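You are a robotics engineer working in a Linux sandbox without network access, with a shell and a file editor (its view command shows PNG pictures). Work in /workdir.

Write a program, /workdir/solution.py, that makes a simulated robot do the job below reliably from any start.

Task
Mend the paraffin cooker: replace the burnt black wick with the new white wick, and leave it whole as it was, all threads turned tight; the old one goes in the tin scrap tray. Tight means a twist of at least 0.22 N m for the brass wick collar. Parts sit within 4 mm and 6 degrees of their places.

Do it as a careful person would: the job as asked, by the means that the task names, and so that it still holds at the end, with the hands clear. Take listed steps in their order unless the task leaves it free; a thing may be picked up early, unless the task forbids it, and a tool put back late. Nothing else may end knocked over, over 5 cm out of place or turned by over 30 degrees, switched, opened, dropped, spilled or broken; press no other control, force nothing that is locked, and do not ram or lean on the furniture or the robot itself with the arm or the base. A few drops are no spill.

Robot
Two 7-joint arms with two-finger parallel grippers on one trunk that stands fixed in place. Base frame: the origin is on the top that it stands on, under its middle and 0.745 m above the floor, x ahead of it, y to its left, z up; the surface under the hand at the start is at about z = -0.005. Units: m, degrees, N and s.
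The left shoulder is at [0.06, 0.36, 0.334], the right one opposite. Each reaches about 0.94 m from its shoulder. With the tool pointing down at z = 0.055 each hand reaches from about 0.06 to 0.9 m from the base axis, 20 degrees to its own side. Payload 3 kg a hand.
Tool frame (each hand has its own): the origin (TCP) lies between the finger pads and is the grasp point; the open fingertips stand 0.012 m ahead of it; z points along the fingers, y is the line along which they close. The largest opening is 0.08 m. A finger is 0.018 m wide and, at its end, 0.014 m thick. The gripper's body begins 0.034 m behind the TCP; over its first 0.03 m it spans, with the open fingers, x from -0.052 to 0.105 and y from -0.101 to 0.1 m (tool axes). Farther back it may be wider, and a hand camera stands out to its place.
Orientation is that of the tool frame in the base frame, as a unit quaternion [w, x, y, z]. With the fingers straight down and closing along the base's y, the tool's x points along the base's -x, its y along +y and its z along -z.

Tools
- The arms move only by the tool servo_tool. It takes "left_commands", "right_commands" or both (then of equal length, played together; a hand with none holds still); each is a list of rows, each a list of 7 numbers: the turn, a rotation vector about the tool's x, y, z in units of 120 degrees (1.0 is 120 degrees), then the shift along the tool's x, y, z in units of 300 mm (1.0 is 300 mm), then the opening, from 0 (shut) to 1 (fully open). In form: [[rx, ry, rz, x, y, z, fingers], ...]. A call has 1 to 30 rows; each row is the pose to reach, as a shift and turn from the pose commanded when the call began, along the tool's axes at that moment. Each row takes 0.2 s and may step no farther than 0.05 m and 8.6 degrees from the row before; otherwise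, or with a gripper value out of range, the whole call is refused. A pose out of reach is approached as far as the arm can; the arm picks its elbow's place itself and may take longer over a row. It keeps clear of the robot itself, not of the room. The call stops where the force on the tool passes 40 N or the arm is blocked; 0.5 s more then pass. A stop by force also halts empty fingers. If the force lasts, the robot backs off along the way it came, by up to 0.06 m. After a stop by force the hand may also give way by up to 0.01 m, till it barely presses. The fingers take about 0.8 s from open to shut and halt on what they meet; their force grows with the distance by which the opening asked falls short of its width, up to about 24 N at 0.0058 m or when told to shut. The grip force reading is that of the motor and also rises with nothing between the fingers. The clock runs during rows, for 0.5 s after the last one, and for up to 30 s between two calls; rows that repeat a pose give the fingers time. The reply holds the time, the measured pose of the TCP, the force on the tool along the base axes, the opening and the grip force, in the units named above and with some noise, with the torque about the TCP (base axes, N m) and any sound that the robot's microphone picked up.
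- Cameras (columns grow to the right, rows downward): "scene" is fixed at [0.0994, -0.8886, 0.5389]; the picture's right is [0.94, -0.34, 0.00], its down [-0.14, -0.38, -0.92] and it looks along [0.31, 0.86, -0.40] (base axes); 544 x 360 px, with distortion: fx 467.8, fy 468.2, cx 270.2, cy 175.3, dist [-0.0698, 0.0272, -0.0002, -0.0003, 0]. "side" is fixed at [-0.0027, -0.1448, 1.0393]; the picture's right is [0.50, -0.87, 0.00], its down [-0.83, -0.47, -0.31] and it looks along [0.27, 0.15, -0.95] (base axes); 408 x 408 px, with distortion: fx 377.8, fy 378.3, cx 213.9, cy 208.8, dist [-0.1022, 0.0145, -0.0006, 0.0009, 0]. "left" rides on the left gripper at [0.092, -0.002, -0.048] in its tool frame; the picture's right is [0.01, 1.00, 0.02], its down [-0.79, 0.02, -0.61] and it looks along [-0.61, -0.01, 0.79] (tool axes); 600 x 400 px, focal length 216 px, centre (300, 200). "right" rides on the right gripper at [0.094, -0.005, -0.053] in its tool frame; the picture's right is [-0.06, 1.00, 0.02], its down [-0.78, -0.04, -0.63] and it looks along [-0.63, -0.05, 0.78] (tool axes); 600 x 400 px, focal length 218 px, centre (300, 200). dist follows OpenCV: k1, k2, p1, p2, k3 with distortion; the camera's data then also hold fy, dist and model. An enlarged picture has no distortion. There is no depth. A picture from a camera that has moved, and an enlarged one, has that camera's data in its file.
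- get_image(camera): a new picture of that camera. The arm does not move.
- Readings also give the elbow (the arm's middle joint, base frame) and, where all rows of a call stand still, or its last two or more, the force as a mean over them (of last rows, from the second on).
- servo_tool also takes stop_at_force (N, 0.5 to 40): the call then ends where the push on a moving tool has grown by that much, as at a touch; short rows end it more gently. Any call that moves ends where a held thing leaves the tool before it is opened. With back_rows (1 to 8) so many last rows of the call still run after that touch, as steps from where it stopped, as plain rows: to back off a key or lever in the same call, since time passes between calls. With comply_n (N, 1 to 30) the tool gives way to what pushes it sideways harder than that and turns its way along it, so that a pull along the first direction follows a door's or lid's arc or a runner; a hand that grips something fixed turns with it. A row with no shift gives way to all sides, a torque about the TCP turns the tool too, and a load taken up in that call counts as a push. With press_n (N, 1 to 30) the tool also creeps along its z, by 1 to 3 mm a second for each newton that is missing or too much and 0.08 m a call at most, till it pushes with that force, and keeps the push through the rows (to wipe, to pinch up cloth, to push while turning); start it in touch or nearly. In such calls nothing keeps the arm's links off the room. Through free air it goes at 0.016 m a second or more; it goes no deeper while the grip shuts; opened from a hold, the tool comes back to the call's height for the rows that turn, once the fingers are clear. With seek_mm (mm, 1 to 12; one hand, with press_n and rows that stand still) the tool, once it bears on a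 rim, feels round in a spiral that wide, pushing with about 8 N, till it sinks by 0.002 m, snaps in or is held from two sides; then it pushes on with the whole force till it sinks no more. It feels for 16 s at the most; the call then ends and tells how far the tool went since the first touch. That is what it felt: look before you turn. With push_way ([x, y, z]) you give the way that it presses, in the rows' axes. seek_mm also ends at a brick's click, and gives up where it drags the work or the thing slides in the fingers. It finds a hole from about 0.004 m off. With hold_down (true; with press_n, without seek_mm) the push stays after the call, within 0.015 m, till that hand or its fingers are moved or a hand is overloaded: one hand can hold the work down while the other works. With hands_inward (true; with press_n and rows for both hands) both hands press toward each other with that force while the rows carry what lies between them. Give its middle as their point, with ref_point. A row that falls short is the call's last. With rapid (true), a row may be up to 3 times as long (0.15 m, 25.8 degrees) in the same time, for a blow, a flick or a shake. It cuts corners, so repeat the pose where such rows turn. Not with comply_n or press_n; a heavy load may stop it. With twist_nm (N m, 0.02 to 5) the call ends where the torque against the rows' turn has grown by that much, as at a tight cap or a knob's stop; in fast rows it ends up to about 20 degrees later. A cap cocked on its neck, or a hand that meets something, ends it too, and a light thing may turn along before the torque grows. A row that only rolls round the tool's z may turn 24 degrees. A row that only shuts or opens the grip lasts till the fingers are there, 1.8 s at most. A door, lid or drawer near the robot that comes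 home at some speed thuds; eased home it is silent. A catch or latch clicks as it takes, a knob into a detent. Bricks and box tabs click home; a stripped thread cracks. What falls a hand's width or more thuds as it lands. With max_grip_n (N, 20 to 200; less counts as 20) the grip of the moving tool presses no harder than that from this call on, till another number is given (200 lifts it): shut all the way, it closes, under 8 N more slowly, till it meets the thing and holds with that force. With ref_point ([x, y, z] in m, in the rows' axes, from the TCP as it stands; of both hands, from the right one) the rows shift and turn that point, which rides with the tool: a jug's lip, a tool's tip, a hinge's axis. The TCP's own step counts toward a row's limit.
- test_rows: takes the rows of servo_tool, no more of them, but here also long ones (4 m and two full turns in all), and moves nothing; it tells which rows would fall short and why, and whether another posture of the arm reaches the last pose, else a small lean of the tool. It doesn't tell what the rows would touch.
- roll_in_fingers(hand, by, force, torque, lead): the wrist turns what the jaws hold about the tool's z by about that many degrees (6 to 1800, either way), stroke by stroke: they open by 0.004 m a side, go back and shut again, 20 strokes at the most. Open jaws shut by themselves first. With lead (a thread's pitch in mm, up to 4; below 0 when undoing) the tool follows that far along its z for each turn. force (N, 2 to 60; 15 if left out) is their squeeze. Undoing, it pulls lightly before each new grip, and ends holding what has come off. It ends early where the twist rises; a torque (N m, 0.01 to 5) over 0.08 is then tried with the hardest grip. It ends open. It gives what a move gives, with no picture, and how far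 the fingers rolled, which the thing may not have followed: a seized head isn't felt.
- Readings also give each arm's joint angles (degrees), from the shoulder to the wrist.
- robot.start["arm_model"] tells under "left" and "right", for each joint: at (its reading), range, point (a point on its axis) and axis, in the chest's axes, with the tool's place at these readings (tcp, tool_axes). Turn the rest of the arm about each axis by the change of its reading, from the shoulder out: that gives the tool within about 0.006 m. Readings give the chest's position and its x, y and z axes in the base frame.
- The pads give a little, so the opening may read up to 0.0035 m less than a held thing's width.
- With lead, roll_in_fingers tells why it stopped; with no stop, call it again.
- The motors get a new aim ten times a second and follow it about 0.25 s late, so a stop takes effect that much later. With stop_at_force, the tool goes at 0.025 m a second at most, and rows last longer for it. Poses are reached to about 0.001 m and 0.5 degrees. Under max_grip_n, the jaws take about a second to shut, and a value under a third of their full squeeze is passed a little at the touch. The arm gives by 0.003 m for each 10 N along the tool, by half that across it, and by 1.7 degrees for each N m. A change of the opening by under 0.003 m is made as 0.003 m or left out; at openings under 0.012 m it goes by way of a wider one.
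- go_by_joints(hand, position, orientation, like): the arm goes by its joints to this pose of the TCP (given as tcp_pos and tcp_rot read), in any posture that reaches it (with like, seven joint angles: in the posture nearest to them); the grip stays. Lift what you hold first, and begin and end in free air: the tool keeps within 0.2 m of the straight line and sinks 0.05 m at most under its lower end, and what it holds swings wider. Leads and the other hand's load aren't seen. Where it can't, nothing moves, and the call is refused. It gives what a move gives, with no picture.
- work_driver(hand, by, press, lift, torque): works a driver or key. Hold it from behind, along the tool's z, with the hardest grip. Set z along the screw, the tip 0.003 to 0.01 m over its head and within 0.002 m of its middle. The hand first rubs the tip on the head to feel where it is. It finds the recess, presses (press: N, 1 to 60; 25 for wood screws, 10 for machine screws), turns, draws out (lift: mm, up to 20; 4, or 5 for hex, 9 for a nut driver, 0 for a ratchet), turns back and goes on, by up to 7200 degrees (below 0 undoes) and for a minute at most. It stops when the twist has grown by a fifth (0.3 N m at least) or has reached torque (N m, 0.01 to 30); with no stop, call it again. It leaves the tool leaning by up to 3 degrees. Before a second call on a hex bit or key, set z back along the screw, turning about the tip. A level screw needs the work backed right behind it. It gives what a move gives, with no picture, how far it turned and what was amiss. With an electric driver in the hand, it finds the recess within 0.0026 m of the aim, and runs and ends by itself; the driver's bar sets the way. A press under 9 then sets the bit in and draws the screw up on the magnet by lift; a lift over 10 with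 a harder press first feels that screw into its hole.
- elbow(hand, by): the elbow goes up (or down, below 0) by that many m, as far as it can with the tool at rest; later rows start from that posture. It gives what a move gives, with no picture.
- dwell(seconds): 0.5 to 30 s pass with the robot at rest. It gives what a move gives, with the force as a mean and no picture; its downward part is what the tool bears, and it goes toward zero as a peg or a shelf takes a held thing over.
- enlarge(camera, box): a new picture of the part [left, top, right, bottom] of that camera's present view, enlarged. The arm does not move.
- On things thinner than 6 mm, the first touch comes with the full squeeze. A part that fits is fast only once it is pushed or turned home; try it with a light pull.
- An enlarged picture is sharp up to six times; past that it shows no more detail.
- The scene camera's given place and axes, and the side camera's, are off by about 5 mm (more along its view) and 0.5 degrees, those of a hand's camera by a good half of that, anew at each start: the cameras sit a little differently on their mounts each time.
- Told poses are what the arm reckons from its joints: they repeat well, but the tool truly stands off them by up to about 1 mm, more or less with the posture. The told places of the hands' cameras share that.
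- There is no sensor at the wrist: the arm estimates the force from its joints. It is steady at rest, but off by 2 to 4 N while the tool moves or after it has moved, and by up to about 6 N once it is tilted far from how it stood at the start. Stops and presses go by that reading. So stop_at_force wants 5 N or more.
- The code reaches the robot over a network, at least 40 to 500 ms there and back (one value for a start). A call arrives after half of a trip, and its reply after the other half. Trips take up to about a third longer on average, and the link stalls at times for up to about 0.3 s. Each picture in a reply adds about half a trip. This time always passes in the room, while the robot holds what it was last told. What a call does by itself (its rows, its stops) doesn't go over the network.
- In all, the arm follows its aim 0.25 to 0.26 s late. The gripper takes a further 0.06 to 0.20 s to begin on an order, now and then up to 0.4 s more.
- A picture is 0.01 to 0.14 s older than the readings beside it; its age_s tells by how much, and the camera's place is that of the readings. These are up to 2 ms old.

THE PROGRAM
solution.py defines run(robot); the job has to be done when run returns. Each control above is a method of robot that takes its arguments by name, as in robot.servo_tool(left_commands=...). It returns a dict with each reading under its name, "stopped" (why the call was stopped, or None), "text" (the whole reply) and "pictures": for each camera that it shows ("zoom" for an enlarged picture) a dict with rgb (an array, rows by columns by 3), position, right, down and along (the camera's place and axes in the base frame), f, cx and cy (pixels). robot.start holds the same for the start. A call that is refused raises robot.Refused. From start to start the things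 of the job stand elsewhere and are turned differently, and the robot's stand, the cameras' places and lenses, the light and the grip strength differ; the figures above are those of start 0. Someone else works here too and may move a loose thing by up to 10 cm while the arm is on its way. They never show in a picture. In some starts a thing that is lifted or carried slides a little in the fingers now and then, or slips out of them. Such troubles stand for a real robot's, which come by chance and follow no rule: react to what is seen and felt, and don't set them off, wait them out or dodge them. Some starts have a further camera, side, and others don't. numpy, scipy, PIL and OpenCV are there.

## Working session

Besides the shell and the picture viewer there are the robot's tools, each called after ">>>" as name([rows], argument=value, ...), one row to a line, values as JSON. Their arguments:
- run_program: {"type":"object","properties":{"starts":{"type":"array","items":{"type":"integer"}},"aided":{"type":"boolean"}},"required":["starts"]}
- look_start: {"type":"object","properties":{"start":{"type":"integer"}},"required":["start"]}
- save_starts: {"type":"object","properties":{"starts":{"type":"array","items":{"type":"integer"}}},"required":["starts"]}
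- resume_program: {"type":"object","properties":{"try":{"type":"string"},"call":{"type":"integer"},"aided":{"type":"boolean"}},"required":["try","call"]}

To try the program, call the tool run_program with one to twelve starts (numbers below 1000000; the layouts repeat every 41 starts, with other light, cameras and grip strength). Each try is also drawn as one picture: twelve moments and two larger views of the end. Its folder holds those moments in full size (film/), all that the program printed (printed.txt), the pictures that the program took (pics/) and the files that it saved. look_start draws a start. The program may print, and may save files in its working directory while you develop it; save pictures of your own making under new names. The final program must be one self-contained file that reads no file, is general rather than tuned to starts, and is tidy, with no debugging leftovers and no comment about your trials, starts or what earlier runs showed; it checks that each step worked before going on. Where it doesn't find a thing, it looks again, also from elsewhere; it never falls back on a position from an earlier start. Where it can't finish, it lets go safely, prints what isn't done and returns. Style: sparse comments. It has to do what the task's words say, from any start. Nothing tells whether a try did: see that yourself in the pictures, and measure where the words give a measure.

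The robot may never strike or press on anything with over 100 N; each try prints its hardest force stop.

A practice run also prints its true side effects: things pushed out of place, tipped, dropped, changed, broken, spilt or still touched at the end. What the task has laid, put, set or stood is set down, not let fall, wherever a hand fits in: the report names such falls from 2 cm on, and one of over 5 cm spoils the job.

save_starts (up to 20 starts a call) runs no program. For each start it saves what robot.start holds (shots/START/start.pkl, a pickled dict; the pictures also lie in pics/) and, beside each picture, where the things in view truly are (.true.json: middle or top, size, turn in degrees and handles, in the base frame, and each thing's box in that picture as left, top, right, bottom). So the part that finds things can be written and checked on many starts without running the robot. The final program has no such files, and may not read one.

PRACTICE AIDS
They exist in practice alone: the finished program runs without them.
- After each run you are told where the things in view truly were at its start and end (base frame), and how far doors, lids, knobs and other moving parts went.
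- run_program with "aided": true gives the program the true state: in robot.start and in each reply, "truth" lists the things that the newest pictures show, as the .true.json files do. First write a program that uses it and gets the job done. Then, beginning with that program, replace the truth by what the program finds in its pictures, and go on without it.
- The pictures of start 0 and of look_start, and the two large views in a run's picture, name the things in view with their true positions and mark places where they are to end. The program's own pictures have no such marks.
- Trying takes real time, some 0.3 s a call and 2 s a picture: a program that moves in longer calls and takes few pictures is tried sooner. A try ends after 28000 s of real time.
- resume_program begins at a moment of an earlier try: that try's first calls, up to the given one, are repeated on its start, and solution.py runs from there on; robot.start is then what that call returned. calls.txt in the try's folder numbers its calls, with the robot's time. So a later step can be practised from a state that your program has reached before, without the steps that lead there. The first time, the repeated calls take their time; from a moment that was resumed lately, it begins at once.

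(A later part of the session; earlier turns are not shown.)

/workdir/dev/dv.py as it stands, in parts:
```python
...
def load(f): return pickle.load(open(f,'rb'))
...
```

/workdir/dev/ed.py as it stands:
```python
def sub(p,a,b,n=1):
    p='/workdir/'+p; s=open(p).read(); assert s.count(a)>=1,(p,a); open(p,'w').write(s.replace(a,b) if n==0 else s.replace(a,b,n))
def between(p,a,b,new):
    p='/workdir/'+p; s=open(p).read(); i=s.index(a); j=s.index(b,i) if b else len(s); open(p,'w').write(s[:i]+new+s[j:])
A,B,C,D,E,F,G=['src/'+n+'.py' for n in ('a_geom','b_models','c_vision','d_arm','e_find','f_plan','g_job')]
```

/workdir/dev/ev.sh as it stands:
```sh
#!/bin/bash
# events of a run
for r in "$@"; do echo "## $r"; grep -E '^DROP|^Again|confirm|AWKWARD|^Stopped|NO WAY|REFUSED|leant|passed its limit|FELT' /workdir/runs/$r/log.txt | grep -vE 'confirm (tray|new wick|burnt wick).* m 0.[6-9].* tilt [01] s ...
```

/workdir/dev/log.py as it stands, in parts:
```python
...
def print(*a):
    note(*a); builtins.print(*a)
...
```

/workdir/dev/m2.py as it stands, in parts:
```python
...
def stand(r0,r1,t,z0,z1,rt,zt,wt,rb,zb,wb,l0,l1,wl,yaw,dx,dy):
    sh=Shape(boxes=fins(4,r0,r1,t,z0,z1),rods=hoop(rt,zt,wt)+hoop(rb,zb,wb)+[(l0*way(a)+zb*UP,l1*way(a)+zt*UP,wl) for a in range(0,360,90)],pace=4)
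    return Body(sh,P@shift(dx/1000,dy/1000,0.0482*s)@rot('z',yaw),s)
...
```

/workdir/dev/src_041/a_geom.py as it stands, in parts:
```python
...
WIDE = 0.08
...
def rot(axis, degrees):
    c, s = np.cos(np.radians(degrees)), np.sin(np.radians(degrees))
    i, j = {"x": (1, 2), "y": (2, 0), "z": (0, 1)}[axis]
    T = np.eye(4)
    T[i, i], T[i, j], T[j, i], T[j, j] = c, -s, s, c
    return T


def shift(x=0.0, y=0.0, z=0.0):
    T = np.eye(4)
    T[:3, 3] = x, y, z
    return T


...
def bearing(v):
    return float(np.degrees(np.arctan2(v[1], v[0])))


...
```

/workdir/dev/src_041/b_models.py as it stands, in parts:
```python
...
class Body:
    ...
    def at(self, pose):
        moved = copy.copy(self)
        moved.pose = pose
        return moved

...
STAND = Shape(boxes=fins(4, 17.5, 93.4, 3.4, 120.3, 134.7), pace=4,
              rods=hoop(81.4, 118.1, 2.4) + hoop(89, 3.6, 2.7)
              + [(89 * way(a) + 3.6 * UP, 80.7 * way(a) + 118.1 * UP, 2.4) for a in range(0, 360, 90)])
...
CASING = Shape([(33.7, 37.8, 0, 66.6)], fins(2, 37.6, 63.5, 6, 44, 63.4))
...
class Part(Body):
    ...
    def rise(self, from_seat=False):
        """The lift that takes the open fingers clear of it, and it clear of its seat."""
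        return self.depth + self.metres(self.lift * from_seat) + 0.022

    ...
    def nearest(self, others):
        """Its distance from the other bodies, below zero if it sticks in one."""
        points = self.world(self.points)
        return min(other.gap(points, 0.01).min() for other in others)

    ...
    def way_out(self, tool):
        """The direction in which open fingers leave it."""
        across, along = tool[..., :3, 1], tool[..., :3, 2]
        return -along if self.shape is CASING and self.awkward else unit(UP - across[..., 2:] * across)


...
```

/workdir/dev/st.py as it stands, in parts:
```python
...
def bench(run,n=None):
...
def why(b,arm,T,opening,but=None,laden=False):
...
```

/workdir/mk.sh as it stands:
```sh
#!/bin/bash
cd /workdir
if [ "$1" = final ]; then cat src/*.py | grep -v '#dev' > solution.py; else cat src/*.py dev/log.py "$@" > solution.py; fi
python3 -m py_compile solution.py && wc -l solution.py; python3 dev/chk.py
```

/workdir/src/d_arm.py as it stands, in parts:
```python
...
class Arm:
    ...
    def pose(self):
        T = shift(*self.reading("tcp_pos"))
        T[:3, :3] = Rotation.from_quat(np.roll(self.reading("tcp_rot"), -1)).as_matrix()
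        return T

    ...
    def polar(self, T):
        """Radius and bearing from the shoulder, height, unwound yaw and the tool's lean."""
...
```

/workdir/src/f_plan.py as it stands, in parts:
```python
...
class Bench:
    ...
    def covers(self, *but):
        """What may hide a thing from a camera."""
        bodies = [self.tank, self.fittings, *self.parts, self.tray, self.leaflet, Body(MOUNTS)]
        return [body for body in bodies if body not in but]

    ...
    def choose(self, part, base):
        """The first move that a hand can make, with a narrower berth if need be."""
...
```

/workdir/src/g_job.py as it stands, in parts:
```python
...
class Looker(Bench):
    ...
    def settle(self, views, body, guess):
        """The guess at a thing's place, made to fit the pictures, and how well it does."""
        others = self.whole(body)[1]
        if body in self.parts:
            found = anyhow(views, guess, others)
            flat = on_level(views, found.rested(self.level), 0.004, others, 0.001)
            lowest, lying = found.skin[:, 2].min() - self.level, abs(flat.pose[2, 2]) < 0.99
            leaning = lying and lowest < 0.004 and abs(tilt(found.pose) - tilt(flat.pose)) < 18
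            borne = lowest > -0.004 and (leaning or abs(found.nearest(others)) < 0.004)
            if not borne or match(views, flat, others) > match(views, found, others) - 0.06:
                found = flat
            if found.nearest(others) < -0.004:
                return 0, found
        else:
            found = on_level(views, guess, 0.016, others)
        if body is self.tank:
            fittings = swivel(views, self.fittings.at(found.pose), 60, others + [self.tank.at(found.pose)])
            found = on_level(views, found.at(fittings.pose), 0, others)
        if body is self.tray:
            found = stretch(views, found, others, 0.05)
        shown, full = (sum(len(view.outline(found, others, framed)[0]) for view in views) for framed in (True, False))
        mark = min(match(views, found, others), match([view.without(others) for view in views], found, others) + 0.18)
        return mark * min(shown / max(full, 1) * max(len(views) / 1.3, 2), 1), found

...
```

```bash
cd /workdir/dev && export OMP_NUM_THREADS=1; cat > /tmp/t1.py <<'E'
import sys; sys.path.insert(0,'/workdir/dev')
from st import *
for run in ('050_start324','050_start326'):
    b=bench(run,999); b.shunned=[]; b.caution=1
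    part=b.stand
    _,_,arm,grip,goal=b.choose(part,None)
    out=part.way_out(part.pose@grip); T=shift(*part.rise()*out)@part.pose@grip
    print(run,arm.side,b.arm.side,b.caution,np.round(arm.polar(arm.pose),2),np.round(arm.polar(T),2))
    print('start',why(b,arm,arm.pose,WIDE)); print('goal',why(b,arm,T,WIDE)); print('grip',np.round(grip,3), part.rise(), part.spare)
    for z in np.arange(0,0.2,0.025): print(z, why(b,arm,shift(z=z)@T,WIDE))
E
python3 /tmp/t1.py; sed -n '/^def cooker_parts/,$p' ../src/b_models.py
```

```text
050_start324 right right 1 [  0.51 -15.29  -0.11  75.04   0.08  36.06] [   0.49  -31.24   -0.22 -130.1    -0.     75.  ]
start LEAFLET[-52 -25 -90] 23 LEAFLETL7 36 wall 41
goal STAND_HULL[  0 -40  12] -19 HANDL0 45 PADSL0 45
grip [[-0.     1.    -0.     0.   ]
 [-0.259 -0.    -0.966  0.084]
 [-0.966  0.     0.259  0.081]
 [ 0.     0.     0.     1.   ]] 0.0677624840790238 (3.4, (62, 131, 0), (83, 80, -30), (83, 80, 0), (83, 80, 30))
0.0 STAND_HULL[  0 -40  12] -19 HANDL0 45 PADSL0 45
0.025 STAND_HULL[ -9 -40  12] -8 HANDL0 45 PADSL0 45
0.05 STAND_HULL[ -9 -54  12] 17 HANDL0 45 PADSL0 45
0.07500000000000001 STAND_HULL[-52  -8 -36] 35 HANDL0 45 PADSL0 45
0.1 HANDL0 45 PADSL0 45 armL0 45
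0.125 HANDL0 45 PADSL0 45 armL0 45
0.15000000000000002 HANDL0 45 PADSL0 45 armL0 45
0.17500000000000002 HANDL0 45 PADSL0 45 armL0 45
050_start326 right right 1 [  0.52 -28.33  -0.11   0.     0.12  35.75] [   0.44  -39.38   -0.22 -141.27   -0.     75.  ]
start HANDL0 45 PADSL0 45 armL0 45
goal STAND_HULL[  0 -40  12] -19 HANDL0 45 PADSL0 45
grip [[-0.259 -0.    -0.966  0.084]
 [ 0.    -1.     0.     0.   ]
 [-0.966  0.     0.259  0.081]
 [ 0.     0.     0.     1.   ]] 0.0676433502384958 (3.4, (62, 131, 0), (83, 80, -30), (83, 80, 0), (83, 80, 30))
0.0 STAND_HULL[  0 -40  12] -19 HANDL0 45 PADSL0 45
0.025 STAND_HULL[ -9 -54  12] -8 HANDL0 45 PADSL0 45
0.05 STAND_HULL[-9 40 12] 17 HANDL0 45 PADSL0 45
0.07500000000000001 STAND_HULL[-52  -8 -36] 36 HANDL0 45 PADSL0 45
0.1 HANDL0 45 PADSL0 45 armL0 45
0.125 HANDL0 45 PADSL0 45 armL0 45
0.15000000000000002 HANDL0 45 PADSL0 45 armL0 45
0.17500000000000002 HANDL0 45 PADSL0 45 armL0 45
def cooker_parts():
    """From the top down, and then the new wick."""
    return [Part("pot stand", STAND, 48.2, 113, 9, (3.4, 30, 117),
                 (3.4, (62, 131, 0), (83, 80, -30), (83, 80, 0), (83, 80, 30)), folds=4),
            Part("flame spreader", SPREADER, 137.1, 8, 8, (15, 0, 12), (55.6, (0, 9, 0))),
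            Part("casing", CASING, 74.8, 70, 7, (6, -53, 43), (4.6, (35.7, 7, 90), (35.7, 60, 90)), folds=2),
            Part("outer sleeve", OUTER, 71.9, 73, 16, (52.6, 0, 44), (52.6, (0, 25, 0), (0, 42, 0), (0, 60, 0))),
            Part("inner sleeve", INNER, 80.6, 9, 9, (36.8, 0, 36), (36.8, (0, 20, 0), (0, 37, 0), (0, 54, 0))),
            Part("collar", COLLAR, 51.8, 38, 36, (55.2, 0, 2.5), (55.2, (0, 10, 0))),
            Part("burnt wick", WICK, 57.1, 33, 33, (41.4, 0, 12), (41.4, (0, 16, 0))),
            Part("new wick", WICK, 57.1, 33, 33, (41.4, 0, 10), (41.4, (0, 16, 0)))]
```

```bash
cd /workdir/dev && export OMP_NUM_THREADS=1; cat > /tmp/t2.py <<'E'
import sys; sys.path.insert(0,'/workdir/dev')
from st import *
run='050_start328'
b=bench(run,19)
d=load('/workdir/runs/%s/s019.pkl'%run)
for t in load('/workdir/runs/%s/s031.pkl'%run)['readings'].get('truth',[]): print({k:v for k,v in t.items() if k in('name','middle','top','turn')})
print('tank',b.tank.pose[:3,3],bearing(b.tank.pose[:,0]))
names={id(v):k for k,v in globals().items() if isinstance(v,Shape)}
for yaw in range(0,90,15):
    s=b.stand.at(shift(0.356,-0.298,b.level)@rot('z',yaw))
    print(yaw,[(names[id(o.shape)],round(s.nearest([o])*1000,1)) for o in b.covers(b.stand) if s.nearest([o])<0.009])
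E
python3 /tmp/t2.py; grep -E "^ ?search" ../runs/050_start328/log.txt | head -12 | cut -c1-220
```

```text
{'name': 'green paraffin cooker tank'}
{'name': 'new white wick'}
{'name': 'flanged outer sleeve'}
{'name': 'orange burner casing'}
{'name': 'flame spreader'}
{'name': 'black pot stand'}
{'name': 'brass wick collar'}
{'name': 'tin scrap tray', 'top': [0.171, 0.137, -0.002]}
{'name': 'paraffin cooker leaflet'}
tank [ 0.2918 -0.125  -0.0041] -77.96540533362003
0 [('TANK', np.float64(-1.5)), ('LEAFLET', np.float64(-11.6))]
15 [('TANK', np.float64(-1.0)), ('LEAFLET', np.float64(-12.2))]
30 [('TANK', np.float64(0.1)), ('LEAFLET', np.float64(-12.1))]
45 [('TANK', np.float64(-1.5)), ('LEAFLET', np.float64(-11.6))]
60 [('TANK', np.float64(-1.0)), ('LEAFLET', np.float64(-12.2))]
75 [('TANK', np.float64(0.1)), ('LEAFLET', np.float64(-12.1))]
search tray [3] [(np.float64(0.68), [174, 136, 8], 0), (np.float64(0.68), [174, 136, 8], 0), (np.float64(0.68), [174, 136, 8], 0)] 27
search new wick [3] [(np.float64(0.73), [286, 35, 11], 0), (np.float64(0.15), [483, -413, 11], 0), (np.float64(0.11), [566, -429, 11], 0)] 48
search pot stand [20] [(0, [356, -299, 59], 0), (0, [356, -299, 59], 0), (0, [356, -299, 59], 0)] 75
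search pot stand [20] [(np.float64(0.15), [355, -308, 81], 94), (np.float64(0.15), [341, -348, 83], 91), (0, [356, -299, 59], 0)] 98
search pot stand [20] [(np.float64(0.15), [355, -308, 81], 94), (np.float64(0.15), [341, -348, 83], 91), (np.float64(0.14), [360, -175, 155], 40)] 130
search pot stand [20] [(np.float64(0.15), [355, -308, 81], 94), (np.float64(0.15), [341, -348, 83], 91), (np.float64(0.14), [360, -175, 155], 40)] 217
search pot stand [23] [(0, [356, -299, 60], 0), (0, [356, -299, 60], 0), (0, [356, -299, 60], 0)] 235
search pot stand [23] [(np.float64(0.18), [352, -316, 84], 91), (np.float64(0.18), [358, -299, 86], 91), (0, [386, -281, 86], 88)] 268
search pot stand [23] [(np.float64(0.18), [352, -316, 84], 91), (np.float64(0.18), [358, -299, 86], 91), (0, [320, -182, 80], 94)] 300
search pot stand [23] [(np.float64(0.18), [352, -316, 84], 91), (np.float64(0.18), [358, -299, 86], 91), (0, [345, -302, 60], 0)] 388
search pot stand [26] [(0, [356, -298, 60], 0), (0, [356, -298, 60], 0), (0, [356, -298, 60], 0)] 404
search pot stand [26] [(np.float64(0.17), [386, -234, 143], 106), (0, [398, -232, 85], 90), (0, [356, -298, 60], 0)] 429
```

```bash
cd /workdir/dev && export OMP_NUM_THREADS=1; cat > /tmp/e1.py <<'E'
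import sys; sys.path.insert(0,'/workdir/dev')
from ed import *
sub(G,"            if found.nearest(others) < -0.004:\n","            if found.nearest(self.covers(body, self.leaflet)) < -0.004:\n")
sub(B,"return -along if self.shape is CASING and self.awkward else","return -along if self.shape in (CASING, STAND) and self.awkward else")
E
python3 /tmp/e1.py; python3 /tmp/t1.py 2>&1 | grep -E "^050|^goal"; cd ..; for r in 324 326 328; do grep -n -E "^Again|^==|^ confirm|state" runs/050_start$r/log.txt | head -8 | cut -c1-150; done; cat dev/log.py | grep -n -A12 "def state"; grep -n -A8 "def again" dev/log.py
```

```text
050_start324 right right 1 [  0.51 -15.29  -0.11  75.04   0.08  36.06] [   0.48  -38.94   -0.27 -130.1    -0.     75.  ]
goal table 32 STAND_HULL[  9 -40  12] 39 HANDL0 45
050_start326 right right 1 [  0.52 -28.33  -0.11   0.     0.12  35.75] [   0.44  -47.81   -0.27 -141.27   -0.     75.  ]
goal table 32 STAND_HULL[  9 -40  12] 39 HANDL0 45
39:== pot stand None right 21 [ 0.495 -0.625]  0 -> 0 55
51:Again pot stand Lost [] carry/lower/go/move/jaws/send 187
64:== pot stand None right 105 [ 0.412 -0.572] AWKWARD 180 -> 89 82
66:Again pot stand Again [] carry/take/approach/go/balk 235
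67:== pot stand None right 105 [ 0.401 -0.586] AWKWARD 180 -> 89 84
69:Again pot stand Again [] carry/take/approach/go/balk 235
70:== pot stand None right 105 [ 0.412 -0.572] AWKWARD 180 -> 89 87
72:Again pot stand Again [] carry/take/approach/go/balk 235
38:== pot stand None right 28 [ 0.22 -0.6 ]  0 -> 0 60
51:Again pot stand Lost [] carry/lower/go/move/jaws/send 175
64:== pot stand None right 105 [ 0.441 -0.546] AWKWARD 180 -> 89 87
66:Again pot stand Again [] carry/take/approach/go/balk 220
67:== pot stand None right 105 [ 0.434 -0.562] AWKWARD 180 -> 89 90
69:Again pot stand Again [] carry/take/approach/go/balk 220
70:== pot stand None right 105 [ 0.441 -0.546] AWKWARD 180 -> 89 92
72:Again pot stand Again [] carry/take/approach/go/balk 220
44:== pot stand None right 0 [ 0.195 -0.65 ]  0 -> 0 56
57:Again pot stand Lost [] carry/lower/go/move/jaws/send 196
32:def state(self, n):
33-    pickle.dump(dict(parts=[(p.pose, p.seated, p.yaw) for p in self.parts], flags=[(p.away, p.awkward) for p in self.parts], shunned=[(a.side, T) for a, T in self.shunned],
34-                     more=dict(heading=self.heading, tight=self.tight, screwed=self.screwed), tank=self.tank.pose, scale=self.tank.scale, tray=self.tray.pose, trayscale=self.tray.scale,
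35-                     leaflet=(self.leaflet.pose, self.leaflet.scale), edges=self.edges, load=name_of(self.load), grip=self.grip,
36-                     arm=self.arm.side, fix=[a.fix for a in self.arms], readings={k: v for k, v in self.arm.readings.items() if k != 'pictures'}), open('s%03d.pkl' % n, 'wb'))
37-def seen(self, view, first, whole, found, mark, others):
38-    note('  see v%d' % view.n, name_of(first), 'm', mark, 'moved', np.round((found.pose - whole.pose)[:2, 3] * 1000, 1), turn_of(inv(whole.pose) @ found.pose)[2], off(name_of(first), found))
39-    paint(view, found, others, (0, 255, 255)); state(self, view.n)
40-def held(self, view, found, mark, kept):
41-    a, b = inv(self.arm.pose) @ found.pose, inv(self.grip)
42-    note('  held v%d' % view.n, 'm', mark, 'slip' if kept else 'SLIP', np.round((a - b)[:3, 3] * 1000, 1), np.round(turn_of(a @ inv(b)), 1), off(found.name, found))
43-    paint(view, found, self.covers(self.load), (255, 255, 0)); state(self, view.n)
44-def confirmed(self, body, views, found, mark):
50:def again(self, part, event):
51-    where = [f.name for f in traceback.extract_tb(event.__traceback__)][1:]
52-    note('Again', part.name, type(event).__name__, [name_of(b) for b in event.args], '/'.join(w for w in where[1:] if w[0] != '_'), round(self.arm.readings['clock']))
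53-_call, _view, _send = Arm.call, Arm.view, Arm.send
54-def _call2(self, name, **a):
55-    r = _call(self, name, **a)
56-    t = r.get('truth') or []
57-    if isinstance(t, dict): t = t.get('things', [])
58-    if r.get('pictures'):
```

```bash
cd /workdir && export OMP_NUM_THREADS=1; tail -8 runs/050_start324/calls.txt | cut -c1-100; tail -8 runs/050_start326/calls.txt | cut -c1-100; awk '$0 ~ /19[4-9]\.[0-9]/' runs/050_start328/calls.txt | cut -c1-100 | head; python3 dev/mkres.py 050_start324 999 '[0]' 'b.spreader.away' && ./mk.sh dev/res.py
```

```text
77 207.9 s get_image
78 226.9 s servo_tool
79 227.1 s enlarge
80 231.1 s servo_tool
81 231.4 s enlarge
82 235.4 s servo_tool
83 235.7 s enlarge
84 268.9 s servo_tool
78 193.8 s get_image
79 212.6 s servo_tool
80 212.7 s enlarge
81 216.3 s servo_tool
82 216.4 s enlarge
83 220.0 s servo_tool
84 220.1 s enlarge
85 253.9 s servo_tool
73 194.6 s servo_tool
74 195.8 s servo_tool
75 197.1 s servo_tool
76 199.1 s servo_tool
2088 solution.py
```

>>> resume_program(try="050_start324", call=83, aided=true)

```text
start 324: the program ran to its end; ended at 579 s after 127 calls; force stops 0; side effects: none; picture: runs/051_start324/film.png
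truly, at the start (base frame, m): green paraffin cooker tank middle [0.308, -0.205, 0.036], turned -69.0 degrees; new white wick middle [0.296, 0.029, 0.006], turned -18.0 degrees; flanged outer sleeve middle [0.308, -0.205, 0.1], turned -69.0 degrees; orange burner casing middle [0.308, -0.205, 0.101], turned -69.0 degrees; flame spreader middle [0.308, -0.205, 0.143], turned -69.0 degrees; black pot stand middle [0.308, -0.205, 0.108], turned -69.0 degrees; brass wick collar middle [0.308, -0.205, 0.054], turned -69.0 degrees; tin scrap tray top [0.362, 0.17, -0.006], turned 161.0 degrees; paraffin cooker leaflet middle [0.59, -0.19, 0.115], turned -95.0 degrees; tin scrap tray middle [0.362, 0.17, 0.002], turned 161.0 degrees
truly, at the end (base frame, m): green paraffin cooker tank middle [0.308, -0.205, 0.036], turned -69.0 degrees; new white wick middle [0.296, 0.029, 0.006], turned -18.0 degrees; narrow inner sleeve middle [0.308, -0.205, 0.105], turned -68.0 degrees; flanged outer sleeve middle [0.309, -0.205, 0.1], turned -70.0 degrees; orange burner casing middle [0.309, -0.205, 0.101], turned -70.0 degrees; flame spreader middle [0.595, 0.3, 0.003], turned -15.0 degrees; black pot stand middle [0.384, -0.595, 0.058], turned -102.0 degrees; brass wick collar middle [0.308, -0.205, 0.054], turned -69.0 degrees; tin scrap tray top [0.362, 0.17, -0.006], turned 161.0 degrees
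```

```bash
cd /workdir && export OMP_NUM_THREADS=1; bash dev/ev.sh 051_start324 | uniq | head -20; python3 dev/mkres.py 050_start326 999 '[0]' 'b.spreader.away' && ./mk.sh dev/res.py
```

```text
## 051_start324
 confirm pot stand v6 m 0.78 [ 532 -549 59.] tilt 180 err [0.7 0.4] z -0.5 yaw -0.1 tilt 180
== pot stand None right 105 [ 0.332 -0.572] AWKWARD 180 -> 89 21
Again pot stand Again [] work/lower 316
== pot stand None right 89 [ 0.332 -0.572] AWKWARD 72 -> 89 22
Again pot stand Lost [] work/lower 323
 confirm pot stand v15 m 0.83 [ 323 -676 78.] tilt 94 err [-0 0.2] z 45.2 yaw 9.3 tilt 94
NO WAY [ 0.47 -45.02 -0.2 119.83 -36.44 -59.36]
Again pot stand Again [] work/take/approach/go/balk 383
NO WAY [ 0.47 -45.03 -0.2 117.18 -38.31 -65.25]
Again pot stand Again [] work/take/approach/go/balk 383
NO WAY [ 0.47 -45.02 -0.2 119.83 -36.44 -59.36]
Again pot stand Again [] work/take/approach/go/balk 383
NO WAY [ 0.47 -45.03 -0.2 117.18 -38.31 -65.25]
Again pot stand Again [] work/take/approach/go/balk 383
== pot stand None right 100 [ 0.386 -0.597] AWKWARD 94 -> 20 69
Again pot stand Again [] work/take/approach/creep/balk 412
== pot stand None right 65 [ 0.386 -0.597] AWKWARD 94 -> 20 73
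 confirm pot stand v25 m 0.84 [ 384 -595 58.] tilt 0 err [-0.2 0.1] z 1.0 yaw 0.5 tilt 0
2088 solution.py
```

>>> resume_program(try="050_start326", call=84, aided=true)

```text
start 326: the program ran to its end; ended at 519 s after 111 calls; force stops 0; side effects: none; picture: runs/052_start326/film.png
truly, at the start (base frame, m): green paraffin cooker tank middle [0.25, -0.183, 0.038], turned -148.0 degrees; new white wick middle [0.199, 0.113, 0.008], turned -99.0 degrees; flanged outer sleeve middle [0.25, -0.183, 0.102], turned -148.0 degrees; orange burner casing middle [0.25, -0.183, 0.103], turned -148.0 degrees; flame spreader middle [0.25, -0.183, 0.145], turned -148.0 degrees; black pot stand middle [0.25, -0.183, 0.11], turned -148.0 degrees; brass wick collar middle [0.25, -0.183, 0.056], turned -148.0 degrees; tin scrap tray top [0.277, 0.241, -0.004], turned -75.0 degrees; paraffin cooker leaflet middle [0.601, 0.003, 0.13], turned -85.0 degrees
truly, at the end (base frame, m): green paraffin cooker tank middle [0.25, -0.183, 0.038], turned -148.0 degrees; new white wick middle [0.199, 0.113, 0.008], turned -99.0 degrees; narrow inner sleeve middle [0.25, -0.182, 0.107], turned -148.0 degrees; flanged outer sleeve middle [0.25, -0.182, 0.102], turned -148.0 degrees; orange burner casing middle [0.25, -0.182, 0.103], turned -147.0 degrees; flame spreader middle [0.22, -0.65, 0.005], turned 106.0 degrees; black pot stand middle [0.479, -0.534, 0.06], turned -128.0 degrees; brass wick collar middle [0.25, -0.183, 0.056], turned -148.0 degrees; tin scrap tray top [0.277, 0.241, -0.004], turned -75.0 degrees
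```

```bash
cd /workdir && export OMP_NUM_THREADS=1; bash dev/ev.sh 052_start326 | uniq | head -20; python3 dev/mkres.py 050_start328 31 '[0]' 'b.spreader.away' && ./mk.sh dev/res.py
```

```text
## 052_start326
 confirm pot stand v6 m 0.79 [ 470 -590 62.] tilt 180 err [ 0.6 -0 ] z 0.4 yaw -0.3 tilt 180
== pot stand None right 105 [ 0.441 -0.546] AWKWARD 180 -> 89 24
Again pot stand Again [] work/lower 297
== pot stand None right 76 [ 0.401 -0.546] AWKWARD 60 -> 89 26
 confirm pot stand v16 m 0.81 [ 444 -622 81.] tilt 94 err [ 0.6 -0.4] z 45.7 yaw -9.3 tilt 94
== pot stand None right 30 [ 0.437 -0.494] AWKWARD 94 -> 20 77
Again pot stand Again [] work/take/approach/go/balk 378
== pot stand None right 30 [ 0.437 -0.494] AWKWARD 94 -> 20 81
Again pot stand Again [] work/take/approach/go/balk 385
== pot stand None right 65 [ 0.483 -0.517] AWKWARD 94 -> 20 85
 confirm pot stand v25 m 0.82 [ 480 -534 60.] tilt 0 err [0.6 0.1] z 1.8 yaw 0.1 tilt 0
2088 solution.py
```

>>> resume_program(try="050_start328", call=78, aided=true)

```text
start 328: the program ran to its end; ended at 368 s after 63 calls; force stops 0; side effects: none; picture: runs/053_start328/film.png
truly, at the start (base frame, m): green paraffin cooker tank middle [0.292, -0.125, 0.038], turned -78.0 degrees; new white wick middle [0.286, 0.036, 0.009], turned -73.0 degrees; flanged outer sleeve middle [0.292, -0.125, 0.099], turned -78.0 degrees; orange burner casing middle [0.292, -0.125, 0.1], turned -78.0 degrees; flame spreader middle [0.292, -0.125, 0.141], turned -78.0 degrees; black pot stand middle [0.292, -0.125, 0.108], turned -78.0 degrees; brass wick collar middle [0.292, -0.125, 0.055], turned -78.0 degrees; tin scrap tray top [0.171, 0.137, -0.002], turned -114.0 degrees; paraffin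 cooker leaflet middle [0.547, -0.186, 0.13], turned -100.0 degrees
truly, at the end (base frame, m): green paraffin cooker tank middle [0.291, -0.124, 0.038], turned -78.0 degrees; new white wick middle [0.286, 0.036, 0.009], turned -73.0 degrees; narrow inner sleeve middle [0.292, -0.125, 0.105], turned -78.0 degrees; flanged outer sleeve middle [0.292, -0.125, 0.099], turned -78.0 degrees; orange burner casing middle [0.292, -0.125, 0.1], turned -78.0 degrees; flame spreader middle [0.42, 0.25, 0.007], turned -59.0 degrees; black pot stand middle [0.347, -0.625, 0.059], turned 165.0 degrees; brass wick collar middle [0.291, -0.124, 0.055], turned -78.0 degrees; tin scrap tray top [0.171, 0.137, -0.002], turned -114.0 degrees
```

```bash
cd /workdir && export OMP_NUM_THREADS=1; ./mk.sh final && python3 dev/chk.py -v; grep -nE 'note\(|#dev|pickle|open\(|truth|searched\(|state\(' solution.py | head; awk 'length>120' solution.py | wc -l; cp solution.py dev/final_054.py; head -30 solution.py
```

```text
1977 solution.py
long []
565:    def open(self):
0
"""Mend the paraffin cooker: take it apart, swap the wick and build it up again.

Things are found by fitting solid models to the edges in the hand cameras' pictures.
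Poses are 4x4 matrices in the base frame; models are in mm at scale 1.
"""
import contextlib
import copy
import functools
import itertools

import cv2
import numpy as np
from scipy import ndimage
from scipy.spatial import ConvexHull
from scipy.spatial.transform import Rotation

UP = np.array([0.0, 0.0, 1.0])
WIDE = 0.08
TOP = -0.005
LEAD = 0.00175
SURE = 0.42  # the share of an outline that must show for a thing to count as seen
OVERHANG = (0.2, 0.0, 0.1)  # how far an arm may pass the table's right, far and left edges


class Trouble(Exception):
    """A step can't be done."""


    """A step went otherwise than planned; the arguments are things to look for."""
```

>>> run_program(starts=[400,401,402,403,404,405,406,407,408,409,410,411])

```text
start 400: the program ran to its end; ended at 1321 s after 691 calls; force stops 1, the hardest at 40 N; side effects: none; picture: runs/054_start400/film.png
truly, at the start (base frame, m): green paraffin cooker tank middle [0.331, -0.178, 0.046], turned -97.0 degrees; new white wick middle [0.235, 0.03, 0.015], turned -63.0 degrees; flanged outer sleeve middle [0.331, -0.178, 0.11], turned -97.0 degrees; orange burner casing middle [0.331, -0.178, 0.111], turned -97.0 degrees; flame spreader middle [0.331, -0.178, 0.154], turned -97.0 degrees; black pot stand middle [0.331, -0.178, 0.119], turned -97.0 degrees; brass wick collar middle [0.331, -0.178, 0.063], turned -97.0 degrees; tin scrap tray top [0.366, 0.185, 0.003], turned -27.0 degrees; paraffin cooker leaflet middle [0.66, 0.002, 0.142], turned -80.0 degrees; tin scrap tray middle [0.366, 0.185, 0.011], turned -27.0 degrees
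truly, at the end (base frame, m): green paraffin cooker tank middle [0.326, -0.174, 0.046], turned -101.0 degrees; new white wick middle [0.326, -0.174, 0.074], turned -102.0 degrees; flanged outer sleeve middle [0.326, -0.174, 0.11], turned -101.0 degrees; orange burner casing middle [0.326, -0.174, 0.111], turned -101.0 degrees; flame spreader middle [0.326, -0.175, 0.154], turned -101.0 degrees; black pot stand middle [0.327, -0.174, 0.119], turned -100.0 degrees; brass wick collar middle [0.326, -0.174, 0.063], turned -40.0 degrees; burnt black wick middle [0.367, 0.185, 0.019], turned -72.0 degrees; tin scrap tray top [0.366, 0.185, 0.003], turned -27.0 degrees

start 401: the program ran to its end; ended at 1434 s after 650 calls; force stops 0; side effects: none; picture: runs/054_start401/film.png
truly, at the start (base frame, m): green paraffin cooker tank middle [0.255, -0.135, 0.04], turned -90.0 degrees; new white wick middle [0.218, 0.196, 0.008], turned 148.0 degrees; flanged outer sleeve middle [0.255, -0.135, 0.107], turned -90.0 degrees; orange burner casing middle [0.255, -0.135, 0.108], turned -90.0 degrees; flame spreader middle [0.255, -0.135, 0.153], turned -90.0 degrees; black pot stand middle [0.255, -0.135, 0.116], turned -90.0 degrees; brass wick collar middle [0.255, -0.135, 0.058], turned -90.0 degrees; tin scrap tray top [0.381, 0.103, -0.004], turned 149.0 degrees; paraffin cooker leaflet middle [0.559, -0.216, 0.115], turned -96.0 degrees; tin scrap tray middle [0.381, 0.103, 0.004], turned 149.0 degrees
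truly, at the end (base frame, m): green paraffin cooker tank middle [0.252, -0.135, 0.04], turned -97.0 degrees; new white wick middle [0.253, -0.135, 0.07], turned 122.0 degrees; flanged outer sleeve middle [0.252, -0.135, 0.107], turned -95.0 degrees; orange burner casing middle [0.253, -0.136, 0.108], turned -97.0 degrees; flame spreader middle [0.253, -0.137, 0.153], turned -96.0 degrees; black pot stand middle [0.252, -0.136, 0.116], turned -98.0 degrees; brass wick collar middle [0.252, -0.135, 0.058], turned -135.0 degrees; burnt black wick middle [0.38, 0.104, 0.012], turned -46.0 degrees; tin scrap tray top [0.381, 0.103, -0.004], turned 149.0 degrees

start 402: the program ran to its end; ended at 1308 s after 691 calls; force stops 0; side effects: none; picture: runs/054_start402/film.png
truly, at the start (base frame, m): green paraffin cooker tank middle [0.301, -0.154, 0.041], turned -61.0 degrees; new white wick middle [0.23, 0.071, 0.011], turned -78.0 degrees; flanged outer sleeve middle [0.301, -0.154, 0.104], turned -61.0 degrees; orange burner casing middle [0.301, -0.154, 0.105], turned -61.0 degrees; flame spreader middle [0.301, -0.154, 0.146], turned -61.0 degrees; black pot stand middle [0.301, -0.154, 0.112], turned -61.0 degrees; brass wick collar middle [0.301, -0.154, 0.058], turned -61.0 degrees; tin scrap tray top [0.332, 0.249, -0.001], turned -111.0 degrees; paraffin cooker leaflet middle [0.612, -0.131, 0.132], turned -99.0 degrees
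truly, at the end (base frame, m): green paraffin cooker tank middle [0.298, -0.146, 0.041], turned -62.0 degrees; new white wick middle [0.298, -0.146, 0.069], turned -80.0 degrees; flanged outer sleeve middle [0.298, -0.146, 0.104], turned -61.0 degrees; orange burner casing middle [0.298, -0.145, 0.104], turned -63.0 degrees; flame spreader middle [0.297, -0.146, 0.146], turned -61.0 degrees; black pot stand middle [0.297, -0.146, 0.112], turned -63.0 degrees; brass wick collar middle [0.298, -0.146, 0.058], turned 28.0 degrees; burnt black wick middle [0.333, 0.25, 0.015], turned -20.0 degrees; tin scrap tray top [0.332, 0.249, -0.001], turned -111.0 degrees

start 403: the program ran to its end; ended at 1470 s after 799 calls; force stops 0; side effects: none; picture: runs/054_start403/film.png
truly, at the start (base frame, m): green paraffin cooker tank middle [0.306, -0.19, 0.041], turned -129.0 degrees; new white wick middle [0.163, 0.022, 0.009], turned -170.0 degrees; flanged outer sleeve middle [0.306, -0.19, 0.109], turned -129.0 degrees; orange burner casing middle [0.306, -0.19, 0.111], turned -129.0 degrees; flame spreader middle [0.306, -0.19, 0.156], turned -129.0 degrees; black pot stand middle [0.306, -0.19, 0.119], turned -129.0 degrees; brass wick collar middle [0.306, -0.19, 0.06], turned -129.0 degrees; tin scrap tray top [0.359, 0.205, -0.004], turned -66.0 degrees; paraffin cooker leaflet middle [0.662, -0.023, 0.134], turned -87.0 degrees; tin scrap tray middle [0.359, 0.205, 0.004], turned -66.0 degrees
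truly, at the end (base frame, m): green paraffin cooker tank middle [0.299, -0.185, 0.041], turned -142.0 degrees; new white wick middle [0.298, -0.185, 0.071], turned 168.0 degrees; narrow inner sleeve middle [0.298, -0.185, 0.115], turned -142.0 degrees; flanged outer sleeve middle [0.298, -0.185, 0.109], turned -134.0 degrees; orange burner casing middle [0.298, -0.186, 0.11], turned -142.0 degrees; flame spreader middle [0.298, -0.186, 0.156], turned -143.0 degrees; black pot stand middle [0.298, -0.186, 0.119], turned 128.0 degrees; brass wick collar middle [0.299, -0.185, 0.06], turned -106.0 degrees; burnt black wick middle [0.36, 0.205, 0.013], turned -81.0 degrees; tin scrap tray top [0.359, 0.205, -0.004], turned -66.0 degrees

start 404: the program ran to its end; ended at 2340 s after 855 calls; force stops 1, the hardest at 40 N; side effects: none; picture: runs/054_start404/film.png
truly, at the start (base frame, m): green paraffin cooker tank middle [0.226, -0.192, 0.035], turned -99.0 degrees; new white wick middle [0.218, -0.025, 0.005], turned 170.0 degrees; flanged outer sleeve middle [0.226, -0.192, 0.096], turned -99.0 degrees; orange burner casing middle [0.226, -0.192, 0.097], turned -99.0 degrees; flame spreader middle [0.226, -0.192, 0.138], turned -99.0 degrees; black pot stand middle [0.226, -0.192, 0.104], turned -99.0 degrees; brass wick collar middle [0.226, -0.192, 0.051], turned -99.0 degrees; tin scrap tray top [0.098, 0.164, -0.006], turned -123.0 degrees; paraffin cooker leaflet middle [0.559, -0.11, 0.127], turned -88.0 degrees
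truly, at the end (base frame, m): 
Stopped: no hand can move the outer sleeve.
Not done: fit the outer sleeve; fit the casing; fit the flame spreader; fit the pot stand.

start 405: the program ran to its end; ended at 1390 s after 706 calls; force stops 0; side effects: none; picture: runs/054_start405/film.png
truly, at the start (base frame, m): green paraffin cooker tank middle [0.226, -0.095, 0.036], turned -91.0 degrees; new white wick middle [0.287, 0.25, 0.006], turned 18.0 degrees; flanged outer sleeve middle [0.226, -0.095, 0.101], turned -91.0 degrees; orange burner casing middle [0.226, -0.095, 0.101], turned -91.0 degrees; flame spreader middle [0.226, -0.095, 0.144], turned -91.0 degrees; black pot stand middle [0.226, -0.095, 0.109], turned -91.0 degrees; brass wick collar middle [0.226, -0.095, 0.054], turned -91.0 degrees; tin scrap tray top [0.164, 0.252, -0.006], turned -161.0 degrees; paraffin cooker leaflet middle [0.545, -0.103, 0.113], turned -79.0 degrees
truly, at the end (base frame, m): green paraffin cooker tank middle [0.221, -0.089, 0.036], turned -98.0 degrees; new white wick middle [0.221, -0.088, 0.065], turned -50.0 degrees; narrow inner sleeve middle [0.22, -0.089, 0.106], turned -99.0 degrees; flanged outer sleeve middle [0.221, -0.088, 0.1], turned -98.0 degrees; orange burner casing middle [0.221, -0.088, 0.101], turned -98.0 degrees; flame spreader middle [0.221, -0.089, 0.144], turned -98.0 degrees; black pot stand middle [0.22, -0.089, 0.109], turned -98.0 degrees; brass wick collar middle [0.221, -0.089, 0.054], turned -85.0 degrees; burnt black wick middle [0.167, 0.244, 0.01], turned -160.0 degrees; tin scrap tray top [0.164, 0.252, -0.006], turned -161.0 degrees

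start 406: the program ran to its end; ended at 1355 s after 717 calls; force stops 0; side effects: none; picture: runs/054_start406/film.png
truly, at the start (base frame, m): green paraffin cooker tank middle [0.308, -0.205, 0.036], turned -69.0 degrees; new white wick middle [0.296, 0.029, 0.006], turned -18.0 degrees; flanged outer sleeve middle [0.308, -0.205, 0.1], turned -69.0 degrees; orange burner casing middle [0.308, -0.205, 0.101], turned -69.0 degrees; flame spreader middle [0.308, -0.205, 0.143], turned -69.0 degrees; black pot stand middle [0.308, -0.205, 0.108], turned -69.0 degrees; brass wick collar middle [0.308, -0.205, 0.054], turned -69.0 degrees; tin scrap tray top [0.362, 0.17, -0.006], turned 161.0 degrees; paraffin cooker leaflet middle [0.59, -0.19, 0.115], turned -95.0 degrees
truly, at the end (base frame, m): green paraffin cooker tank middle [0.307, -0.202, 0.036], turned -76.0 degrees; new white wick middle [0.307, -0.202, 0.064], turned -33.0 degrees; narrow inner sleeve middle [0.307, -0.202, 0.105], turned -76.0 degrees; flanged outer sleeve middle [0.308, -0.202, 0.1], turned -72.0 degrees; orange burner casing middle [0.307, -0.202, 0.101], turned -77.0 degrees; flame spreader middle [0.308, -0.202, 0.143], turned -81.0 degrees; black pot stand middle [0.308, -0.202, 0.108], turned -77.0 degrees; brass wick collar middle [0.307, -0.202, 0.054], turned -59.0 degrees; burnt black wick middle [0.359, 0.169, 0.01], turned -33.0 degrees; tin scrap tray top [0.362, 0.17, -0.006], turned 161.0 degrees

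start 407: the program ran to its end; ended at 1360 s after 727 calls; force stops 0; side effects: none; picture: runs/054_start407/film.png
truly, at the start (base frame, m): green paraffin cooker tank middle [0.241, -0.183, 0.039], turned -103.0 degrees; new white wick middle [0.303, 0.072, 0.008], turned 148.0 degrees; flanged outer sleeve middle [0.241, -0.183, 0.105], turned -103.0 degrees; orange burner casing middle [0.241, -0.183, 0.106], turned -103.0 degrees; flame spreader middle [0.241, -0.183, 0.149], turned -103.0 degrees; black pot stand middle [0.241, -0.183, 0.114], turned -103.0 degrees; brass wick collar middle [0.241, -0.183, 0.057], turned -103.0 degrees; tin scrap tray top [0.313, 0.253, -0.004], turned -72.0 degrees; paraffin cooker leaflet middle [0.569, -0.13, 0.135], turned -77.0 degrees
truly, at the end (base frame, m): green paraffin cooker tank middle [0.239, -0.181, 0.039], turned -109.0 degrees; new white wick middle [0.239, -0.182, 0.068], turned 144.0 degrees; narrow inner sleeve middle [0.239, -0.181, 0.11], turned -109.0 degrees; flanged outer sleeve middle [0.239, -0.181, 0.105], turned -109.0 degrees; orange burner casing middle [0.238, -0.181, 0.106], turned -109.0 degrees; flame spreader middle [0.238, -0.181, 0.149], turned -107.0 degrees; black pot stand middle [0.239, -0.181, 0.114], turned -109.0 degrees; brass wick collar middle [0.239, -0.181, 0.057], turned -58.0 degrees; burnt black wick middle [0.312, 0.254, 0.012], turned -101.0 degrees; tin scrap tray top [0.313, 0.253, -0.004], turned -72.0 degrees

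start 408: the program ran to its end; ended at 1448 s after 721 calls; force stops 0; side effects: none; picture: runs/054_start408/film.png
truly, at the start (base frame, m): green paraffin cooker tank middle [0.25, -0.183, 0.038], turned -148.0 degrees; new white wick middle [0.199, 0.113, 0.008], turned -99.0 degrees; flanged outer sleeve middle [0.25, -0.183, 0.102], turned -148.0 degrees; orange burner casing middle [0.25, -0.183, 0.103], turned -148.0 degrees; flame spreader middle [0.25, -0.183, 0.145], turned -148.0 degrees; black pot stand middle [0.25, -0.183, 0.11], turned -148.0 degrees; brass wick collar middle [0.25, -0.183, 0.056], turned -148.0 degrees; paraffin cooker leaflet middle [0.601, 0.003, 0.13], turned -85.0 degrees
truly, at the end (base frame, m): green paraffin cooker tank middle [0.247, -0.18, 0.038], turned -163.0 degrees; new white wick middle [0.246, -0.18, 0.066], turned -142.0 degrees; flanged outer sleeve middle [0.247, -0.179, 0.102], turned -163.0 degrees; orange burner casing middle [0.247, -0.18, 0.103], turned -163.0 degrees; flame spreader middle [0.246, -0.18, 0.145], turned -164.0 degrees; black pot stand middle [0.246, -0.181, 0.11], turned -162.0 degrees; brass wick collar middle [0.247, -0.18, 0.056], turned -23.0 degrees; burnt black wick middle [0.278, 0.243, 0.012], turned 149.0 degrees; tin scrap tray top [0.277, 0.241, -0.004], turned -75.0 degrees

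start 409: the program ran to its end; ended at 1584 s after 854 calls; force stops 0; side effects: none; picture: runs/054_start409/film.png
truly, at the start (base frame, m): green paraffin cooker tank middle [0.272, -0.116, 0.045], turned -108.0 degrees; new white wick middle [0.314, 0.096, 0.013], turned 25.0 degrees; flanged outer sleeve middle [0.272, -0.116, 0.113], turned -108.0 degrees; orange burner casing middle [0.272, -0.116, 0.114], turned -108.0 degrees; flame spreader middle [0.272, -0.116, 0.16], turned -108.0 degrees; black pot stand middle [0.272, -0.116, 0.122], turned -108.0 degrees; brass wick collar middle [0.272, -0.116, 0.064], turned -108.0 degrees; tin scrap tray top [0.249, 0.226, 0.0], turned -118.0 degrees; paraffin cooker leaflet middle [0.613, 0.064, 0.135], turned -66.0 degrees
truly, at the end (base frame, m): green paraffin cooker tank middle [0.275, -0.123, 0.045], turned -122.0 degrees; new white wick middle [0.274, -0.123, 0.075], turned 8.0 degrees; narrow inner sleeve middle [0.274, -0.123, 0.119], turned -122.0 degrees; flanged outer sleeve middle [0.275, -0.123, 0.113], turned -123.0 degrees; orange burner casing middle [0.275, -0.124, 0.114], turned -122.0 degrees; flame spreader middle [0.275, -0.124, 0.16], turned -125.0 degrees; black pot stand middle [0.275, -0.123, 0.122], turned -121.0 degrees; brass wick collar middle [0.275, -0.123, 0.064], turned -51.0 degrees; burnt black wick middle [0.257, 0.221, 0.016], turned 17.0 degrees; tin scrap tray top [0.249, 0.226, 0.0], turned -118.0 degrees

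start 410: the program ran to its end; ended at 1368 s after 700 calls; force stops 0; side effects: none; picture: runs/054_start410/film.png
truly, at the start (base frame, m): green paraffin cooker tank middle [0.291, -0.125, 0.038], turned -78.0 degrees; new white wick middle [0.286, 0.036, 0.009], turned -73.0 degrees; flanged outer sleeve middle [0.291, -0.125, 0.099], turned -78.0 degrees; orange burner casing middle [0.291, -0.125, 0.1], turned -78.0 degrees; flame spreader middle [0.291, -0.125, 0.141], turned -78.0 degrees; black pot stand middle [0.291, -0.125, 0.108], turned -78.0 degrees; brass wick collar middle [0.291, -0.125, 0.055], turned -78.0 degrees; tin scrap tray top [0.171, 0.137, -0.002], turned -115.0 degrees; paraffin cooker leaflet middle [0.546, -0.186, 0.13], turned -100.0 degrees
truly, at the end (base frame, m): green paraffin cooker tank middle [0.289, -0.119, 0.038], turned -92.0 degrees; new white wick middle [0.289, -0.119, 0.065], turned -89.0 degrees; flanged outer sleeve middle [0.289, -0.119, 0.099], turned -92.0 degrees; orange burner casing middle [0.289, -0.119, 0.1], turned -91.0 degrees; flame spreader middle [0.288, -0.119, 0.141], turned -91.0 degrees; black pot stand middle [0.289, -0.118, 0.108], turned -91.0 degrees; brass wick collar middle [0.289, -0.119, 0.055], turned -24.0 degrees; burnt black wick middle [0.171, 0.139, 0.013], turned -84.0 degrees; tin scrap tray top [0.171, 0.137, -0.002], turned -115.0 degrees

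start 411: the program ran to its end; ended at 1297 s after 707 calls; force stops 0; side effects: none; picture: runs/054_start411/film.png
truly, at the start (base frame, m): green paraffin cooker tank middle [0.259, -0.116, 0.047], turned -108.0 degrees; new white wick middle [0.313, 0.091, 0.016], turned 103.0 degrees; flanged outer sleeve middle [0.259, -0.116, 0.113], turned -108.0 degrees; orange burner casing middle [0.259, -0.116, 0.114], turned -108.0 degrees; flame spreader middle [0.259, -0.116, 0.158], turned -108.0 degrees; black pot stand middle [0.259, -0.116, 0.122], turned -108.0 degrees; brass wick collar middle [0.259, -0.116, 0.065], turned -108.0 degrees; tin scrap tray top [0.397, 0.199, 0.003], turned -105.0 degrees; paraffin cooker leaflet middle [0.595, -0.017, 0.125], turned -92.0 degrees; tin scrap tray middle [0.397, 0.199, 0.011], turned -105.0 degrees
truly, at the end (base frame, m): green paraffin cooker tank middle [0.253, -0.114, 0.047], turned -119.0 degrees; new white wick middle [0.252, -0.114, 0.076], turned 73.0 degrees; narrow inner sleeve middle [0.252, -0.114, 0.118], turned -109.0 degrees; flanged outer sleeve middle [0.252, -0.114, 0.113], turned -119.0 degrees; orange burner casing middle [0.252, -0.114, 0.114], turned -119.0 degrees; flame spreader middle [0.252, -0.115, 0.158], turned -120.0 degrees; black pot stand middle [0.252, -0.114, 0.122], turned -120.0 degrees; brass wick collar middle [0.253, -0.114, 0.065], turned 127.0 degrees; burnt black wick middle [0.397, 0.2, 0.019], turned 1.0 degrees; tin scrap tray top [0.397, 0.199, 0.003], turned -105.0 degrees
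```

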